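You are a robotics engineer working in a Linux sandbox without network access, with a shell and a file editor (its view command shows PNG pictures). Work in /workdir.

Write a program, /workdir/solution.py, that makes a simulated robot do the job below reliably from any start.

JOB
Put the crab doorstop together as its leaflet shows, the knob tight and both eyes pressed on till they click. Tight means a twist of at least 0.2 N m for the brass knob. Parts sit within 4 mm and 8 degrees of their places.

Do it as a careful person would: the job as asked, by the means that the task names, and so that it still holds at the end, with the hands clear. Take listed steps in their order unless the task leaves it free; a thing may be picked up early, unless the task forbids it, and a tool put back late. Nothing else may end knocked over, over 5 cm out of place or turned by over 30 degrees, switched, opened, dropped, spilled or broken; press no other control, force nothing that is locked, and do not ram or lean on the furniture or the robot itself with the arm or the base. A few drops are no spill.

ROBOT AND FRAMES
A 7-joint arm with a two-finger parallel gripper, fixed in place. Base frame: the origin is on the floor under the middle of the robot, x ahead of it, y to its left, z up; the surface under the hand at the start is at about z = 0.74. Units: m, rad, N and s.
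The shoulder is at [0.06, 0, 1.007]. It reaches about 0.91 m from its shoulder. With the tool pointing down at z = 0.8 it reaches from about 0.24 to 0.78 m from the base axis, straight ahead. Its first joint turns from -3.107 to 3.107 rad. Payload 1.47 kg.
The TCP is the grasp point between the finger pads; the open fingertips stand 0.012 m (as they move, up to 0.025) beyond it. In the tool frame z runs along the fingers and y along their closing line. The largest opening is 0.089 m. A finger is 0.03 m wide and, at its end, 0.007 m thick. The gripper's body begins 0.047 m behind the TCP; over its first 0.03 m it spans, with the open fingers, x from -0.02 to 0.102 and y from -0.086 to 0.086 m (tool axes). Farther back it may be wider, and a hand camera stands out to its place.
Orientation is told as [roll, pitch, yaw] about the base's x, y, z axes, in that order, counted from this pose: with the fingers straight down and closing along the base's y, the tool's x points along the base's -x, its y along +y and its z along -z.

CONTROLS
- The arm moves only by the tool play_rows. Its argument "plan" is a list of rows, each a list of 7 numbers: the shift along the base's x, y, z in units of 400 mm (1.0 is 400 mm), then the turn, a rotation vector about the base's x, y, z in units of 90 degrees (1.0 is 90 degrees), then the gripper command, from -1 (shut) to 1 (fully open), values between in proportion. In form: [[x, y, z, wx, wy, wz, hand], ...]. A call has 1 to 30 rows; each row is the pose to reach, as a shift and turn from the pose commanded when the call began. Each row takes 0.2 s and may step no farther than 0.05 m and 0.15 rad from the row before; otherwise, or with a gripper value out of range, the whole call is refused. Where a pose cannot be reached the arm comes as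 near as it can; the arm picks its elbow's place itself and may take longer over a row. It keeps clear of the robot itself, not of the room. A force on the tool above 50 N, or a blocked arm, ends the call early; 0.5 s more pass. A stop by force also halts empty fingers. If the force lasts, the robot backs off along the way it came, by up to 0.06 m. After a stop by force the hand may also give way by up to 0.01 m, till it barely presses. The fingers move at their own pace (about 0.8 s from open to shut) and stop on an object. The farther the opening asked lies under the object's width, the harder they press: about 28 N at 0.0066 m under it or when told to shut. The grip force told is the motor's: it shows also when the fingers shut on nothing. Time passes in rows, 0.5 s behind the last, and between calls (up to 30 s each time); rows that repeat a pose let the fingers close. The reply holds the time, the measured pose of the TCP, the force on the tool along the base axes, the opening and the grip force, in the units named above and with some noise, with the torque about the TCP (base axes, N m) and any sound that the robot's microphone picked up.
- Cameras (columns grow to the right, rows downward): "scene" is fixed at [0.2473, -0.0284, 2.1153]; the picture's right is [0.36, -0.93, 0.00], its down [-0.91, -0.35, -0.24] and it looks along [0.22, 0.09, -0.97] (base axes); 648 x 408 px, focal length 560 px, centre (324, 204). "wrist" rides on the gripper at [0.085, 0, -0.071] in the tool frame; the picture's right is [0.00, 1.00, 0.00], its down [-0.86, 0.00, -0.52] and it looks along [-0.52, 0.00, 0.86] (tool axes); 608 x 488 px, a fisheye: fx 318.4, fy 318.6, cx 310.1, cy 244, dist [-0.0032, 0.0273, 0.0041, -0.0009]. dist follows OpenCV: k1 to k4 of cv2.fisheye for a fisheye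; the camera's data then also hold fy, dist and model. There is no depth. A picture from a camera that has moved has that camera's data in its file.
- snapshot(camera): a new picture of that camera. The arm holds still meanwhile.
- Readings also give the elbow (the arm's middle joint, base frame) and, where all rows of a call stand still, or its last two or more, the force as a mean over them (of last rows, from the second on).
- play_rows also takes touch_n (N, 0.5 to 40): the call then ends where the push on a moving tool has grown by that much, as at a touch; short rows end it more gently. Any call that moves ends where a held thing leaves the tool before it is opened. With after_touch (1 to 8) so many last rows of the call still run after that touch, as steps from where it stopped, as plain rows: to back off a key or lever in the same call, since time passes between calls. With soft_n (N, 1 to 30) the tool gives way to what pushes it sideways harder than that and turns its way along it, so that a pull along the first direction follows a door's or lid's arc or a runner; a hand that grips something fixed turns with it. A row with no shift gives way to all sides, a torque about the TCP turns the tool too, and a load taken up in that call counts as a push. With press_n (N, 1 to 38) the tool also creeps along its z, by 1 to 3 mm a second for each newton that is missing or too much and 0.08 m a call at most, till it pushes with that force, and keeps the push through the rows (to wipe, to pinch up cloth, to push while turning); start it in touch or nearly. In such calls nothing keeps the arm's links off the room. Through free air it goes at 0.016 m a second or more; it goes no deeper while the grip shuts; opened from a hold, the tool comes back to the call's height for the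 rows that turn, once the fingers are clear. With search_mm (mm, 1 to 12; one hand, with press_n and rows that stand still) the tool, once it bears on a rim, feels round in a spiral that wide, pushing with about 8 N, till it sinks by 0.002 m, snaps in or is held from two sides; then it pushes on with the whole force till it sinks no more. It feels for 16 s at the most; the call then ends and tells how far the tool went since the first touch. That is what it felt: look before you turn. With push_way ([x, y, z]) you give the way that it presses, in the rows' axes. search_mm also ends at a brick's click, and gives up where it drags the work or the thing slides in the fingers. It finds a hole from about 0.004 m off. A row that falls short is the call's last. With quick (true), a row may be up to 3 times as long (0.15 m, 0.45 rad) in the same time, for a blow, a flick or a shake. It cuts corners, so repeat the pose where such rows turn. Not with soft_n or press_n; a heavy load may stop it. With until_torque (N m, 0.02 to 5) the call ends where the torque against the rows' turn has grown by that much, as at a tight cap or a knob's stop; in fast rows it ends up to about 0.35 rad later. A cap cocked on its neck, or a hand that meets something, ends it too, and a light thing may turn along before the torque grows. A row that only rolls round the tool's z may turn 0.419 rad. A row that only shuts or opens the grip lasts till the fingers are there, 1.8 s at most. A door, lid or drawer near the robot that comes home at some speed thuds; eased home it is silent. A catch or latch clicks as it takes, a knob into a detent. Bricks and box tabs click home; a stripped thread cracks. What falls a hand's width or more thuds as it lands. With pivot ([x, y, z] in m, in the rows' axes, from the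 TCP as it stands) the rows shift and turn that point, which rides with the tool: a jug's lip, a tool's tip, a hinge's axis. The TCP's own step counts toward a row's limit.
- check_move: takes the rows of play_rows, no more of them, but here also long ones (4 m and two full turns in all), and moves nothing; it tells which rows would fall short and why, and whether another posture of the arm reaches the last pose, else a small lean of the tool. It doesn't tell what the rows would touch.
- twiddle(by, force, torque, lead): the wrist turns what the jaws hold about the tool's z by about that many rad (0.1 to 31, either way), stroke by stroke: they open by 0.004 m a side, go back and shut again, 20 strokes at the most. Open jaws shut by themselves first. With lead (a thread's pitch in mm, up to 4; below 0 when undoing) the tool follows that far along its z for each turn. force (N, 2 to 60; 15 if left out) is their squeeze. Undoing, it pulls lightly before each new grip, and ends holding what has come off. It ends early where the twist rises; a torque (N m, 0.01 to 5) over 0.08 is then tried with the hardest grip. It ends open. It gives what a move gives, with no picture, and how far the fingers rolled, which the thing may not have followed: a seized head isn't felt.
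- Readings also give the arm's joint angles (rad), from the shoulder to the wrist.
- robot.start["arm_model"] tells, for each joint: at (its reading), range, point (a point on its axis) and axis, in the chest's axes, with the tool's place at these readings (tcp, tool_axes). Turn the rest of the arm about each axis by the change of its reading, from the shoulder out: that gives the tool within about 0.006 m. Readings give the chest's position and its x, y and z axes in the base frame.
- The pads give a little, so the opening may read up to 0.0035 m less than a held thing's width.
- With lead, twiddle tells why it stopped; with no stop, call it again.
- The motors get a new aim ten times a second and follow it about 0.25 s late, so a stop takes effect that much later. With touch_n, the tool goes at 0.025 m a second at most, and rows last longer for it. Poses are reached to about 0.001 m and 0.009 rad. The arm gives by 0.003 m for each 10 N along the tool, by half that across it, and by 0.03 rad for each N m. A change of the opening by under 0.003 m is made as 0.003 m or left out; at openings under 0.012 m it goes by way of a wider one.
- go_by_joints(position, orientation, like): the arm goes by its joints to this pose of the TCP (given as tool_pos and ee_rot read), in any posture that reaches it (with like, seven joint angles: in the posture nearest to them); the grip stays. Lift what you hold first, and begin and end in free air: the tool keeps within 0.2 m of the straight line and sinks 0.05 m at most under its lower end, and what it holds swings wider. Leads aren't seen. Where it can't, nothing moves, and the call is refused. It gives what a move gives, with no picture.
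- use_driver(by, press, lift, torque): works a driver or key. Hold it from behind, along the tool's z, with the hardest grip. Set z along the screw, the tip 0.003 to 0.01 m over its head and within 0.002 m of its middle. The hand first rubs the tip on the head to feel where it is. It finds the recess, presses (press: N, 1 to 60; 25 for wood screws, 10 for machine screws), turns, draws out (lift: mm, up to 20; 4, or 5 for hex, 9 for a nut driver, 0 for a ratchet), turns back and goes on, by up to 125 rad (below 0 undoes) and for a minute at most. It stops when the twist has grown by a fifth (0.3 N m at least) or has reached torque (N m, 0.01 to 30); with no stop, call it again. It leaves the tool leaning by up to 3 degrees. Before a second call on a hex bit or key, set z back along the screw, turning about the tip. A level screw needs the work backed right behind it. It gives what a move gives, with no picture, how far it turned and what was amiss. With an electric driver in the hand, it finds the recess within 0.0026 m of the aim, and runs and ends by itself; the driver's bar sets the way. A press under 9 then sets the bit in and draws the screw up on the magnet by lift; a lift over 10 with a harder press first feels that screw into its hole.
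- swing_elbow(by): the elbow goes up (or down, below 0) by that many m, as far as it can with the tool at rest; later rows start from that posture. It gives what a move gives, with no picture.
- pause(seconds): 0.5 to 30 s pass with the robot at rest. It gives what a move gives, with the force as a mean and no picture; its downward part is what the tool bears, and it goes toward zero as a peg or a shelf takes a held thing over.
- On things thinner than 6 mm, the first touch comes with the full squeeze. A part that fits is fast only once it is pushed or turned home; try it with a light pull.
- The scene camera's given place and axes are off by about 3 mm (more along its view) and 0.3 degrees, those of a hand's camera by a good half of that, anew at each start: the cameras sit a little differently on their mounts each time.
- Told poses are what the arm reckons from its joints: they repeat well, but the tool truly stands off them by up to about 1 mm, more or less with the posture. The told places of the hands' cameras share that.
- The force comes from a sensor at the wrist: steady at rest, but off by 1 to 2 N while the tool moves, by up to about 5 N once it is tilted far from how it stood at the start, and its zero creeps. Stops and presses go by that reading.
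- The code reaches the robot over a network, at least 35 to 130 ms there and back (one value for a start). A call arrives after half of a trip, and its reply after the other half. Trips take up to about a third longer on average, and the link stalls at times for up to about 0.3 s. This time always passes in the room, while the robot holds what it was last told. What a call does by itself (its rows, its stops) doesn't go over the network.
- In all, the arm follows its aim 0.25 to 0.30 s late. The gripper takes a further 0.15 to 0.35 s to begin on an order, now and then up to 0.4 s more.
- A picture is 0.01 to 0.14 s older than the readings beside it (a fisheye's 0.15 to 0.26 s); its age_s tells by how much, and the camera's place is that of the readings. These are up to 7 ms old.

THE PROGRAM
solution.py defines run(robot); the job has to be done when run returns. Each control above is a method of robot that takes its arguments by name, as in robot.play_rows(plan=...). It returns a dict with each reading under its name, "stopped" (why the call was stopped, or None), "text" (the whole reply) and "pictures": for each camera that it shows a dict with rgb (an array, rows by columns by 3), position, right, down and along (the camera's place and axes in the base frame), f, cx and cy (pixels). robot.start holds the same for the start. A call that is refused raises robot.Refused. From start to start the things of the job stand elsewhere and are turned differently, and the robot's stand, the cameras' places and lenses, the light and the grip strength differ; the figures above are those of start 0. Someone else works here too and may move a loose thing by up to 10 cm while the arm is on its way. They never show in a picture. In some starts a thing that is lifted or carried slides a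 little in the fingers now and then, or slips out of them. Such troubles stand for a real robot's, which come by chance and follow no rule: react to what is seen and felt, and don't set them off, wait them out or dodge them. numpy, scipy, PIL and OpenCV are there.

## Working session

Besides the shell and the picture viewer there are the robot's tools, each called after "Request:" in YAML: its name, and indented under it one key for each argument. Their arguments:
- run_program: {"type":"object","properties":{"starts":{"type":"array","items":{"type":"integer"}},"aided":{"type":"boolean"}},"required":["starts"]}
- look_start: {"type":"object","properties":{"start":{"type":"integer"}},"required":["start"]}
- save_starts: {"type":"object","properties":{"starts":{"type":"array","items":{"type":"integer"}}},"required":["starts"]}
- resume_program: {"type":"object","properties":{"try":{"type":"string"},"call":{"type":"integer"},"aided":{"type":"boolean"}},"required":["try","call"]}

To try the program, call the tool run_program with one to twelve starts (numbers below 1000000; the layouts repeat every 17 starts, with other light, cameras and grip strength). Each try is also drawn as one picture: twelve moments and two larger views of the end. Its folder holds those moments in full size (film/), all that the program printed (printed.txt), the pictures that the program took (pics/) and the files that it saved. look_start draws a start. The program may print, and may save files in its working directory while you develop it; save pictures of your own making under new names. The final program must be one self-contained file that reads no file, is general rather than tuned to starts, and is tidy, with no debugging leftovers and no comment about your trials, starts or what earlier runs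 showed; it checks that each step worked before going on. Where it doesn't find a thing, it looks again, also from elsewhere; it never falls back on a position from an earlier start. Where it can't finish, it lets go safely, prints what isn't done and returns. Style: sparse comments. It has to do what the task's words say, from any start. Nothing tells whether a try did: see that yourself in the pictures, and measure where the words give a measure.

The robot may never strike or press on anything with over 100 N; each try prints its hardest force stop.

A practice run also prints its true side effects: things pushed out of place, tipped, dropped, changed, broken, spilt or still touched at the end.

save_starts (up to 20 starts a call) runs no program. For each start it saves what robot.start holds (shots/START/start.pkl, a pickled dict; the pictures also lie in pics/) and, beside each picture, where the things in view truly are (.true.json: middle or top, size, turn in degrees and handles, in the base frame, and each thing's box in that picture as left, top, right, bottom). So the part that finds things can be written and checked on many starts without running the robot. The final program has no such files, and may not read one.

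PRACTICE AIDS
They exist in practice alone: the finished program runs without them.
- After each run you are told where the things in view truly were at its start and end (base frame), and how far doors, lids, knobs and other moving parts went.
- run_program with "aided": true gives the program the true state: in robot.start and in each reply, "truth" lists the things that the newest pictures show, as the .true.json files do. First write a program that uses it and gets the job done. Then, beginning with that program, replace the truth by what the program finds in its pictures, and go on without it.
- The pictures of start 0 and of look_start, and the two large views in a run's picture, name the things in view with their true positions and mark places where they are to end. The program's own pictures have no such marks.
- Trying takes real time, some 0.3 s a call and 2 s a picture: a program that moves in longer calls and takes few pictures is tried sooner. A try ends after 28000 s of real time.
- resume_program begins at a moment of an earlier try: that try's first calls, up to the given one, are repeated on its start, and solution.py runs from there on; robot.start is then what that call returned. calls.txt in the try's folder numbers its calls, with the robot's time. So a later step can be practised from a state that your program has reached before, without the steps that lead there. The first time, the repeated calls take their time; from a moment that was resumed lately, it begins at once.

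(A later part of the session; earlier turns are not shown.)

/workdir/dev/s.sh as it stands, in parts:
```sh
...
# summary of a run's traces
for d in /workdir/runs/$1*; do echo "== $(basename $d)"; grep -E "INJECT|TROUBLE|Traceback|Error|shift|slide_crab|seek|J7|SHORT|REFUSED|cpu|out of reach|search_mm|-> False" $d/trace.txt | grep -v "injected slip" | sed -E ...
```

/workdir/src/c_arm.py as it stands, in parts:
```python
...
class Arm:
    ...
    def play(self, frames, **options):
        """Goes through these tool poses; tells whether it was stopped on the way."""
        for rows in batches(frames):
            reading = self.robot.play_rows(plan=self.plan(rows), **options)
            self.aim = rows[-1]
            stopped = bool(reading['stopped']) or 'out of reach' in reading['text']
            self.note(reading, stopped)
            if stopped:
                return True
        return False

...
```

```bash
cd /workdir; sed -n '/mount shell/,$p' runs/032_start211/trace.txt | grep -vE "found|lower|survey|recover|shut on|look_round|touch_n.: [68]\}" | sed -E 's/grip\((w[0-9.]+,awk[0-9]+),[^)]*\)/\1/; s/\.[0-9]+([],])/\1/g; s/ +/ /g; s/play_rows //; s/.push_way.: \[0, 0, -1\]//' | cut -c1-150 | head -72;  sed -n '/mount shell/,/confirm shell/p' runs/032_start117/trace.txt | cut -c1-160
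```

```text
[265 430] mount shell [0,0,30,0,0,0]
[268 434] v42 track_held shell[619,41,96,-0,0,-90] d [-0.53 0.07 -0.16 -0.06 -0.15 -0] shows [0.9 0] 191
[268 434] v42 track_crab belly[720,40,0,-0,0,-90] d [ 0.14 -0.51 0.1 -0. 0. 0] shows [0.82 0] 103
[273 444] {'touch_n': 5} z 79.3 F [ 0.4 -0.9 -3] Tz 0.05 gap 0.052 
[274 447] {'touch_n': 5} z 67.3 F [-0.4 -1.2 -1. ] Tz 0.07 gap 0.052 
[276 449] confirm shell[721,40,30,-0,-0,-89] [0,0,30,0,0,0]
[278 451] v43 confirm shell[721,40,30,-0,-0,-89] d [-0.32 -0.13 -0.16 0.03 0.01 -0] shows [0.85 0] 196
[278 451] shift knob[782,-200,-0,-0,-0,0] w31,awk14 [748,-168,0,0,0,0]
[278 451] pick knob[782,-200,-0,-0,-0,0] w31,awk14
[281 455] v44 grasp knob[782,-200,0,0,-0,-0] d [-0.01 0.13 0.07 0. -0. -0] shows [0.9 0] 52
[287 464] {'touch_n': 5} z 41.9 F [ 0.7 -1.2 -0] Tz 0.06 gap 0.0317 
[287 464] set_down [748,-168,0,0,0,0]
[290 468] v45 track_held knob[748,-167,35,0,0,0] d [ 0.58 -0.02 -0.35 -0.02 -0.05 -0] shows [1. 0] 44
[294 474] {'touch_n': 3} z 30.1 F [ 0.9 -1.4 0] Tz 0.06 gap 0.0317 stopped in row 9: touch
[296 476] pick knob[748,-168,0,0,0,0] w31,awk0
[299 480] v46 grasp knob[747,-167,0,0,0,-0] d [-0.28 0.3 0.17 0. 0.02 -0] shows [0.9 0] 52
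[303 487] {'touch_n': 5} z 39.1 F [ 0.4 -0.3 -0] Tz 0.0 gap 0.0317 
[303 487] mount knob [0,0,55,0,0,0]
[306 491] v47 track_held knob[720,40,85,0,-0,-0] d [ 0.06 0.17 0.24 0.02 -0.06 0. ] shows [0.89 0] 47
[306 491] v47 track_crab shell[721,40,30,-0,-0,-89] d [-0.18 0.05 0.12 0. -0. -0] shows [0.79 1. ] 129
[310 496] {'touch_n': 5} z 89.3 F [ 0.5 -0.1 0. ] Tz 0.0 gap 0.0317 stopped in row 9: touch
[311 550] twiddle {'by': 15, 'lead': 1, 'torque': 0.3} z 88.9 F [ 0.4 -0.1 -0] Tz 0.0 gap 0.0475 fingers rolled: 14.992 | strokes: 6
[314 554] INJECT knob left
[314 554] TROUBLE injected
[327 573] v49 track_crab shell[721,40,30,-0,0,-89] d [-0.12 -0. 0.07 -0. 0. 0] shows [0.8 0] 174
[327 573] pick knob[720,39,62,1,-1,-139] w31,awk0
[331 582] v51 grasp knob[719,39,62,1,-1,-139] d [ 0.57 0.06 -0.04 -0.03 0.01 0] shows [0.87 0] 52
[337 661] twiddle {'by': -31, 'lead': -1, 'torque': 1} z 93.0 F [ 0.3 -0.4 0] Tz 0.01 gap 0.0475 fingers rolled: -17.977 | strokes: 6
[338 705] twiddle {'by': -27, 'lead': -1, 'torque': 1} z 99.0 F [ 0.3 -0.4 -0] Tz 0.0 gap 0.0317 fingers rolled: -6.458 | strokes: 5 | stopped: it has
[340 707] {'touch_n': 5} z 110.8 F [ 0.5 -0.3 -1. ] Tz 0.01 gap 0.0317 
[340 707] mount knob [0,0,55,0,0,0]
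[344 715] v52 track_held knob[721,41,84,0,-0,-0] d [1.32 0.35 1.89 0.02 0.02 0. ] shows [0.74 0] 46
[344 715] v52 track_held knob[719,41,82,0,3,0] d [ 0.29 0.09 3.44 -0.09 -3.26 -0] shows [0.92 0] 48
[344 715] v52 track_crab shell[721,40,30,-0,-0,-89] d [ 0.13 0.06 0.06 0. -0. 0.1 ] shows [0.86 0] 129
[348 721] {'touch_n': 5} z 93.8 F [ 0.4 -0.2 0] Tz 0.0 gap 0.0317 stopped in row 8: touch
[348 721] tighten
[349 788] twiddle {'by': 31, 'lead': 1, 'torque': 0.3} z 92.2 F [ 0.4 -0.3 0] Tz 0.01 gap 0.0472 fingers rolled: 18.675 | strokes: 7
[350 852] twiddle {'by': 31, 'lead': 1, 'torque': 0.3} z 91.1 F [ 0.5 -0.2 -0] Tz 0.01 gap 0.0455 fingers rolled: 15.708 | strokes: 6
[351 887] twiddle {'by': 23, 'lead': 1, 'torque': 0.3} z 91.3 F [ 0.6 -0.3 0. ] Tz 0.0 gap 0.0455 fingers rolled: 3.176 | strokes: 4 | stopped: the tw
[351 887] -> True
[353 889] lose knob[720,40,54,0,0,-0]
[353 889] INJECT false alarm
[353 889] TROUBLE injected
[365 904] v54 track_crab shell[721,41,30,-0,0,-89] d [-0.45 -0.24 0.02 -0. -0. -0] shows [0.78 0] 197
[374 921] seek knob [743.94 38.67 15. ] v 56 knob[721,40,54,2,-2,-85] [3.17 0.79 0.79 0]
[374 921] pick eye[655,-227,-0,-0,-0,0] w15,awk0
[377 934] v59 grasp eye[655,-227,-0,0,-0,-0] d [ 0.47 -0.29 -0.06 0. -0.01 -0] shows [0.97 0] 40
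[381 940] {'touch_n': 5} z 37.9 F [ 0.6 0. -0] Tz 0.0 gap 0.0157 
[381 940] mount eye [17,-42,42,0,0,0]
[384 945] v60 track_held eye[678,24,66,0,0,-0] d [ 0.09 0.09 -0.21 0.02 0.02 -0. ] shows [0.89 0] 37
[384 945] v60 track_crab shell[721,40,29,-0,-0,-89] d [ 0.46 -0.17 -0.35 0. -0. 0] shows [0.83 0] 179
[388 950] {'touch_n': 5} z 70.0 F [0.4 0. 0] Tz 0.0 gap 0.0157 stopped in row 10: touch
[390 953] press_home eye[679,23,42,-0,-0,0]
[395 960] {'touch_n': 5} z 93.2 F [ 0.7 -0.4 0] Tz 0.0 gap 0.0 stopped in row 9: touch
[396 963] {'press_n': 14, 'soft_n': 1, } z 92.8 F [-0.2 -0.1 14] Tz 0.0 gap 0.0 
[397 966] {'press_n': 22, 'soft_n': 1, } z 92.6 F [ 0.2 -0.2 21] Tz 0.01 gap 0.0 
[398 969] {'press_n': 30, 'soft_n': 1, } z 91.7 F [ 0.1 -0.3 29] Tz -0.01 gap 0.0 heard: snap
[400 972] -> True
[400 972] INJECT no click True
[400 972] pick eye[679,23,42,-0,-0,0] w15,awk0
[403 975] v61 grasp eye[678,23,42,0,-0,0] d [-0.23 -0.04 0.19 0. -0.02 -0] shows [0.88 0] 42
[409 984] {'touch_n': 5} z 68.6 F [ 1.1 0. -0] Tz 0.02 gap 0.0157 stopped in row 3: touch
[412 987] TROUBLE the eye is caught
[412 987] lose eye[678,23,42,0,-0,0]
[412 987] INJECT false alarm
[412 987] TROUBLE injected
[424 1004] v63 track_crab shell[721,40,30,-0,0,-89] d [-0.13 0.46 0.24 -0. 0. 0] shows [0.79 0] 175
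[426 1009] go_by_joints {} z 260.3 F [ 0.8 0.1 -0] Tz 0.01 gap 0.0887 [-0, -0, 0, 2, -0, 1, 0]
[435 1024] seek eye [691.42 55.28 15. ] v 65 eye[679,23,42,0,-0,-82] [0.88 0.85 0.89 0]
[435 1024] pick eye[817,-277,-0,0,-0,0] w15,awk28
[438 1036] v68 grasp eye[817,-277,-0,-0,0,0] d [ 0.39 0.08 -0.18 -0. 0. 0. ] shows [1. 0] 20
[442 1043] {'touch_n': 5} z 42.7 F [ 1.2 -1.9 0] Tz 0.18 gap 0.0157 
[244   390] mount shell [0.0,0.0,30.0,0.0,0.0,0.0]
[244   390]  lower [0.0,0.0,30.0,0.0,0.0,0.0] 
[247   394]   v40 track_held shell[618.2,40.3,95.8,-0.3,0.4,-90.4] d [ 0.9   0.03  0.13  0.05 -0.08 -0.08] shows [0.9  0.94] 190
[247   394]   v40 track_crab belly[719.2,40.2,-0.2,0.0,0.0,-90.0] d [-0.04  0.3  -0.16 -0.    0.    0.22] shows [0.89 0.73] 87
[252   404]   play_rows {'touch_n': 5} z 77.5 F [-0.7 -0.5 -3.8] Tz 0.0 gap 0.052 
[253   406]   play_rows {'touch_n': 5} z 66.6 F [-0.4 -0.5 -1.1] Tz 0.01 gap 0.052 
[255   409]  confirm shell[720.2,40.3,30.2,-0.1,-0.0,-90.0] [0.0,0.0,30.0,0.0,0.0,0.0]
```

```bash
cd /workdir; ls; ls src dev | head -150; wc -l src/*.py; cat dev/build.py
```

```text
dev
pics
runs
shots
solution.py
src
src_ctx2
src_ctx3
src_ctx5
src_ctx6
src_ctx7
start0
v
dev:
base0.py
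belly.pkl
belly4.pkl
build.py
cal.pkl
car.pkl
cc7.pkl
col.py
dev.py
dry.py
e1.py
e2.py
e211.pkl
e3.py
e4.py
e5.py
e6.py
e7.py
e8.py
e9.py
ed.py
eyes.pkl
f_b2.py
f_belly.py
f_car.py
f_car0.py
f_fing.py
f_hub.py
f_leaf.py
f_limb.py
fit0.py
g.py
geo.py
inj.py
inj2.py
lay.py
lib.py
mont.py
prep.py
res.py
s.sh
state.py
t1.py
t10.py
t11.py
t12.py
t13.py
t14.py
t15.py
t16.py
t17.py
t18.py
t19.py
t2.py
t20.py
t21.py
t3.py
t30.py
t31.py
t32.py
t33.py
t34.py
t35.py
t36.py
t37.py
t38.py
t39.py
t4.py
t40.py
t41.py
t42.py
t43.py
t44.py
t45.py
t46.py
t47.py
t48.py
t49.py
t5.py
t50.py
t51.py
t52.py
t53.py
t54.py
t55.py
t56.py
t57.py
t58.py
t6.py
t7.py
t8.py
t9.py
truthjob.py
x.py

src:
a_geo.py
b_see.py
c_arm.py
d_grip.py
e_job.py
  315 src/a_geo.py
  502 src/b_see.py
  178 src/c_arm.py
   97 src/d_grip.py
  721 src/e_job.py
 1813 total
import sys
s=''.join(open('/workdir/src/'+f).read() for f in ('a_geo.py','b_see.py','c_arm.py','d_grip.py','e_job.py'))
for extra in sys.argv[1:]: s+='\n\n'+open(f'/workdir/dev/{extra}.py').read()
open('/workdir/solution.py','w').write(s); compile(s,'solution.py','exec'); print(len(s.split('\n')),'lines')
```

```bash
cd /workdir; cat src/a_geo.py
```

```text
"""Puts the crab doorstop together, guided by the wrist camera and the force sensor.

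Lengths are in mm and angles in degrees. Poses are 4 x 4 matrices in the base frame, with
heights counted from the table top.
"""
import contextlib
import functools
import itertools
import math
import re

import cv2
import numpy as np
from numpy.linalg import inv, norm
from scipy.optimize import least_squares
from scipy.spatial import ConvexHull
from scipy.spatial.transform import Rotation

TABLE = 740.0
DEG = math.pi / 180


class Trouble(Exception):
    """A step did not work."""


class Caught(Trouble):
    """A part did not give to a light pull."""


# ---------------------------------------------------------------- geometry

def pose(x=0.0, y=0.0, z=0.0, rx=0.0, ry=0.0, rz=0.0):
    return poses(np.array([[x, y, z, rx, ry, rz]], float))[0]


def poses(steps):
    out = np.tile(np.eye(4), (len(steps), 1, 1))
    out[:, :3, :3] = Rotation.from_rotvec(steps[:, 3:] * DEG).as_matrix()
    out[:, :3, 3] = steps[:, :3]
    return out


def moved(frame, points):
    return np.asarray(points, float) @ frame[:3, :3].T + frame[:3, 3]


def raised(frame, height):
    return pose(z=height) @ frame


def backed(tool, distance):
    return tool @ pose(z=-distance)


def nudged(frame, centre, steps):
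    """The pose after each of these shifts and turns about a point of its own, along the base's axes."""
    about = pose(*moved(frame, centre))
    return about @ poses(steps) @ inv(about) @ frame


def heading(frame):
    return math.atan2(frame[1, 0], frame[0, 0]) / DEG


def tilt(frame):
    return math.acos(np.clip(frame[2, 2], -1, 1)) / DEG


def levelled(frame):
    return pose(*frame[:2, 3], rz=heading(frame))


def apart(a, b):
    """Distance and angle between two poses."""
    return norm(a[:3, 3] - b[:3, 3]), Rotation.from_matrix(a[:3, :3].T @ b[:3, :3]).magnitude() / DEG


def ring(a, b, z, count=16, at=(0, 0)):
    t = np.arange(count) * 2 * math.pi / count
    return np.c_[at[0] + a * np.cos(t), at[1] + b * np.sin(t), np.full(count, float(z))]


def square(half, z):
    return np.array([[half, -half, z], [half, half, z], [-half, half, z], [-half, -half, z]], float)


def box(xs, ys, zs):
    return np.array(list(itertools.product(xs, ys, zs)), float)


def turned(profile, count=16, at=(0, 0)):
    return np.vstack([ring(r, r, z, count, at) for r, z in profile])


def slab(outline, half):
    return np.array([(x, y, z) for x, z in outline for y in (-half, half)], float)


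class Shape:
    """A union of convex pieces, with the edges that a camera can see on it."""

    def __init__(self, pieces, rims=(), crease=25, floor=-99):
        hulls = [ConvexHull(piece) for piece in pieces]
        self.corners = [hull.points[hull.vertices] for hull in hulls]
        self.planes = [np.unique(hull.equations.round(5), axis=0) for hull in hulls]
        every = np.vstack(self.corners)
        self.middle = (every.min(0) + every.max(0)) / 2
        self.radius = norm(every - self.middle, axis=1).max()
        edges, cloud = [], [every]
        for k, hull in enumerate(hulls):
            own = np.vstack([self.cut(*edge) for edge in self.hull_edges(hull)])
            centres = own[:, :2].mean(1)
            cloud.append(centres)
            keep = centres[:, 2] > floor
            for other in self.planes[:k] + self.planes[k + 1:]:
                keep &= (centres @ other[:, :3].T + other[:, 3]).max(1) > 0.05
            edges.append(own[keep])
        for rim, up in rims:
            normal = np.array([0.0, 0.0, up])
            edges += [self.cut(a, b, normal, normal) for a, b in zip(rim, np.roll(rim, -1, 0))]
        edges = np.vstack(edges)
        self.ends, self.faces = edges[:, :2], edges[:, 2:]
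        bend = (self.faces[:, 0] * self.faces[:, 1]).sum(1)
        self.smooth = (bend > math.cos(crease * DEG)) & (bend < 1)
        cloud = np.vstack(cloud)
        self.cloud = cloud[np.unique((cloud / 4).round(), axis=0, return_index=True)[1]]

    @staticmethod
    def hull_edges(hull):
        normals = hull.equations[:, :3]
        for i, neighbours in enumerate(hull.neighbors):
            for k, j in enumerate(neighbours):
                if i < j and normals[i] @ normals[j] < 0.9999:
                    yield *hull.points[np.delete(hull.simplices[i], k)], normals[i], normals[j]

    @staticmethod
    def cut(a, b, face, other_face):
        stops = np.linspace(a, b, math.ceil(norm(b - a) / 6.5) + 1)
        return np.array([(p, q, face, other_face) for p, q in zip(stops, stops[1:])])

    def distance(self, points):
        """Signed distance, a little short near corners."""
        points = np.insert(points, 3, 1, axis=-1).T
        return np.min([(planes @ points).max(0) for planes in self.planes], 0)

    def hides(self, points, eye, margin):
        hidden = np.zeros(len(points), bool)
        for plane in self.planes:
            room = margin - points @ plane[:, :3].T - plane[:, 3]
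            rate = (eye - points) @ plane[:, :3].T + 1e-12
            t = room / rate
            hidden |= np.where(rate < 0, t, 0).max(1, initial=0) < np.where(rate > 0, t, 1).min(1, initial=1)
        return hidden


class Thing:
    def __init__(self, kind, frame, shape=None):
        self.kind, self.pose = kind, frame
        self.shape = shape or shape_of(kind)
        self.seat = None

    @property
    def middle(self):
        return moved(self.pose, self.shape.middle)

    @property
    def cloud(self):
        return moved(self.pose, self.shape.cloud)

    @property
    def bottom(self):
        return self.cloud[:, 2].min()

    def at(self, frame):
        return Thing(self.kind, frame, self.shape)

    def distance(self, points):
        return self.shape.distance(moved(inv(self.pose), points))


def clearance(things, others, enough=30.0):
    """The smallest gap between two groups of things."""
    least = enough
    for a, b in itertools.product(things, others):
        if norm(a.middle - b.middle) < a.shape.radius + b.shape.radius + least:
            least = min(least, b.distance(a.cloud).min(), a.distance(b.cloud).min())
    return least


# ---------------------------------------------------------------- the parts and the hand

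PLATE = 16.0
PEG_TOP = 28.9
STUD_TOP = 70.0
EYE_HEIGHT = 25.3
THREAD_PITCH = 1.25
RAIL = 22.0
PIN_PITCH = 35.0
PEGS = [('leg', 59, -23, -25), ('leg', 67, 1, 2), ('leg', 57, 25, 28),
        ('paddle', 33, 40, 60), ('pincer', 34, -40, -62)]
LIMB_SEATS = [(kind, pose(side * x, y, PLATE, rz=way if side > 0 else 180 - way))
              for kind, x, y, way in PEGS for side in (1, -1)]
SHELL_SEAT = pose(z=30)
KNOB_SEAT = pose(z=55)
EYE_SEATS = [pose(side * 17, -42, 42.8) for side in (1, -1)]
ROUND = ('knob', 'eye')

# Thickness, then the side view in convex pieces, from the middle of the hub's underside.
LIMBS = {
    'leg': (12, [[(8, 0), (31.5, 0), (30, 14), (8, 14)],
                 [(31.5, 0), (52.5, 21.3), (51.9, 38.7), (30, 14)],
                 [(52.5, 21.3), (68.3, 7.9), (80.8, 13.8), (58.4, 37.1), (51.9, 38.7)],
                 [(68.3, 7.9), (78.5, -16), (84, -16), (80.8, 13.8)]]),
    'paddle': (12, [[(8, 0), (31, 0), (30.8, 13.8), (8, 13.8)],
                    [(31, 0), (38.3, 3.6), (38.7, 17.4), (30.8, 13.8)],
                    [(38.3, 3.6), (50, -16), (67.5, -16), (81.1, 2.3), (77.3, 21.1), (71.4, 26.6),
                     (52.4, 28.7), (38.7, 17.4)]]),
    'pincer': (14, [[(8, 0), (27.1, 0), (34.3, 13.8), (8, 13.8)],
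                    [(27.1, 0), (40.1, -16), (59.4, -16), (83.8, -5.4), (83.3, 8.4), (70.4, 18.5),
                     (34.3, 13.8)],
                    [(83.8, -5.4), (103.9, 13.4), (83.3, 8.4)],
                    [(34.3, 13.8), (70.4, 18.5), (81, 31.7), (83.7, 45.6), (53.8, 41.2)],
                    [(81, 31.7), (101.6, 29.3), (83.7, 45.6)]]),
}
SHELL_OUTLINE = [(0, -57), (33, -54.4), (60.6, -42.5), (82.3, -15.5), (81.9, 8.2), (63.9, 36),
                 (35.9, 55), (0, 57.9)]

# How a part can rest on the table, the upright pose first.
ON_ITS_SIDE = [pose(z=8.2, ry=1.4) @ pose(rx=side * 90) for side in (1, -1)]
RESTS = {'leg': [pose(z=1.5, ry=-10.5), *ON_ITS_SIDE], 'paddle': [pose(z=2.1, ry=-15.4), *ON_ITS_SIDE],
         'pincer': [pose(z=16), *ON_ITS_SIDE], 'shell': [pose()],
         'knob': [pose(), pose(z=15.5, rx=90), pose(z=23, rx=180)], 'eye': [pose(), pose(z=5.9, rx=84)]}


def unlike(kind, a, b):
    """Whether two poses of a part differ much, its symmetry aside."""
    return a[:3, 2] @ b[:3, 2] < 0.9 or (kind not in ROUND and a[:3, 0] @ b[:3, 0] < 0.9)


def rested(part):
    """The part in the resting pose that it is close to, if any, and never under the table."""
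    frame = raised(part.pose, max(0, -part.bottom))
    if part.kind in ROUND:
        frame = frame @ pose(rz=math.atan2(-frame[2, 0], frame[2, 1]) / DEG)
    for rest in RESTS[part.kind]:
        level = pose(rz=heading(frame)) @ rest
        shift = moved(frame, part.shape.middle) - moved(level, part.shape.middle)
        if abs(shift[2]) < 2.5 and apart(level, frame)[1] < (10 if part.kind in ROUND else 4):
            return part.at(pose(*shift[:2]) @ level)
    return part.at(frame)


@functools.cache
def shape_of(kind):
    if kind in LIMBS:
        thickness, pieces = LIMBS[kind]
        hub = box((-8, 8), (-8, 8), (0, 14))
        return Shape([hub] + [slab(piece, thickness / 2) for piece in pieces],
                     [(square(4.35, 14), 1), (square(4.35, 0), -1)])
    if kind == 'belly':
        peg = np.vstack([square(4.05, 0), square(4.05, 10.3), square(2.85, PEG_TOP - PLATE)])
        return Shape([np.vstack([ring(80, 56, 0, 20), ring(80, 56, PLATE, 20)]),
                      turned([(4, PLATE), (4, 68), (3, STUD_TOP)]),
                      turned([(3, PLATE), (3, 43)], at=(0, 30))]
                     + [moved(seat, peg) for _, seat in LIMB_SEATS], crease=40, floor=PLATE - 1)
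    if kind == 'shell':
        edge = [(s * x, y, z) for x, y in SHELL_OUTLINE for s in (1, -1) for z in (0, 4)]
        pieces = [np.vstack([edge, ring(40, 32, 11)]),
                  np.vstack([ring(26, 19.1, 10, 24), ring(26, 19.1, 21.9, 24), ring(22, 16, 25, 24)])]
        for s in (1, -1):
            pieces += [np.array([(s * x, y, z) for x, y in ((103, -8.5), (78, -3), (78, -18.5))
                                 for z in (0, 4)]),
                       turned([(6.3, 5), (6.3, 11.5)], 12, (s * 17, -42)),
                       turned([(2.2, 11.5), (2.2, 20.5)], 12, (s * 17, -42))]
        return Shape(pieces, [(ring(4.45, 4.45, 25, 12), 1), (ring(3.55, 3.55, 11.1, 8, (0, 30)), 1)], 35)
    if kind == 'knob':
        head = turned([(15.6, 4), (15.6, 17), (11, 21.2), (5.5, 22.5), (1, 23)], 24)
        return Shape([turned([(10, 0), (10, 4)], 12), head], [(ring(4, 4, 0, 8), -1), (ring(15.6, 15.6, 17, 24), 1)], 120)
    if kind == 'eye':
        ball = [(7.85 * math.cos(a * DEG), 17.3 + 7.85 * math.sin(a * DEG)) for a in np.linspace(-50, 84, 10)]
        return Shape([turned([(6.3, 0), (6.3, 12)], 20), turned(ball, 20)], crease=120)
    if kind == 'board':
        return Shape([box((-15, 111), (-88, 88), (0, 6)), box((-11, 10), (-88, 88), (0, RAIL))]
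                     + [turned([(2.5, RAIL), (2.5, 30)], 8, (0, PIN_PITCH * k)) for k in range(-2, 3)])
    return Shape([np.vstack([box((0, 190), (-212, 212), (0,)), box((154,), (-212, 212), (267,))])])


FINGERS_DOWN = pose(ry=180)
CAMERA_MOUNT = np.array([[0, -0.8554, -0.518, 85.4], [1, 0, 0, 0], [0, -0.518, 0.8554, -70.5], [0, 0, 0, 1]])
FULL_OPENING = 89.0


def fingertip(gap):
    """How far the fingertips stand beyond the TCP."""
    return 23.5 - 11.5 * ((gap - 8) / 81) ** 2


@functools.cache
def hand_shapes(gap):
    """The fingers and the gripper's body at this opening."""
    inner, tip = gap / 2, fingertip(gap)
    finger = np.vstack([box((-15, 15), (inner, inner + thick), (tip - back,))
                        for back, thick in ((0, 7), (18, 13), (45, 17))])
    knuckle = np.vstack([box((-17, 17), (inner + 3, inner + 20), (tip - 40,)),
                         box((-20, 20), (inner + 3, inner + 44), (-47,))])
    fingers = Shape([piece * (1, side, 1) for piece in (finger, knuckle) for side in (1, -1)])
    wide = max(inner + 44, 62)
    body = Shape([box((-20, 20), (-wide, wide), (-77, -47)), box((20, 102), (-28, 28), (-120, -47)),
                  box((-45, 45), (-62, 62), (-150, -77)), box((-55, 55), (-55, 55), (-300, -150))])
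    return fingers, body


def hand(tool, gap):
    return [Thing('hand', tool, shape) for shape in hand_shapes(round(gap))]
```

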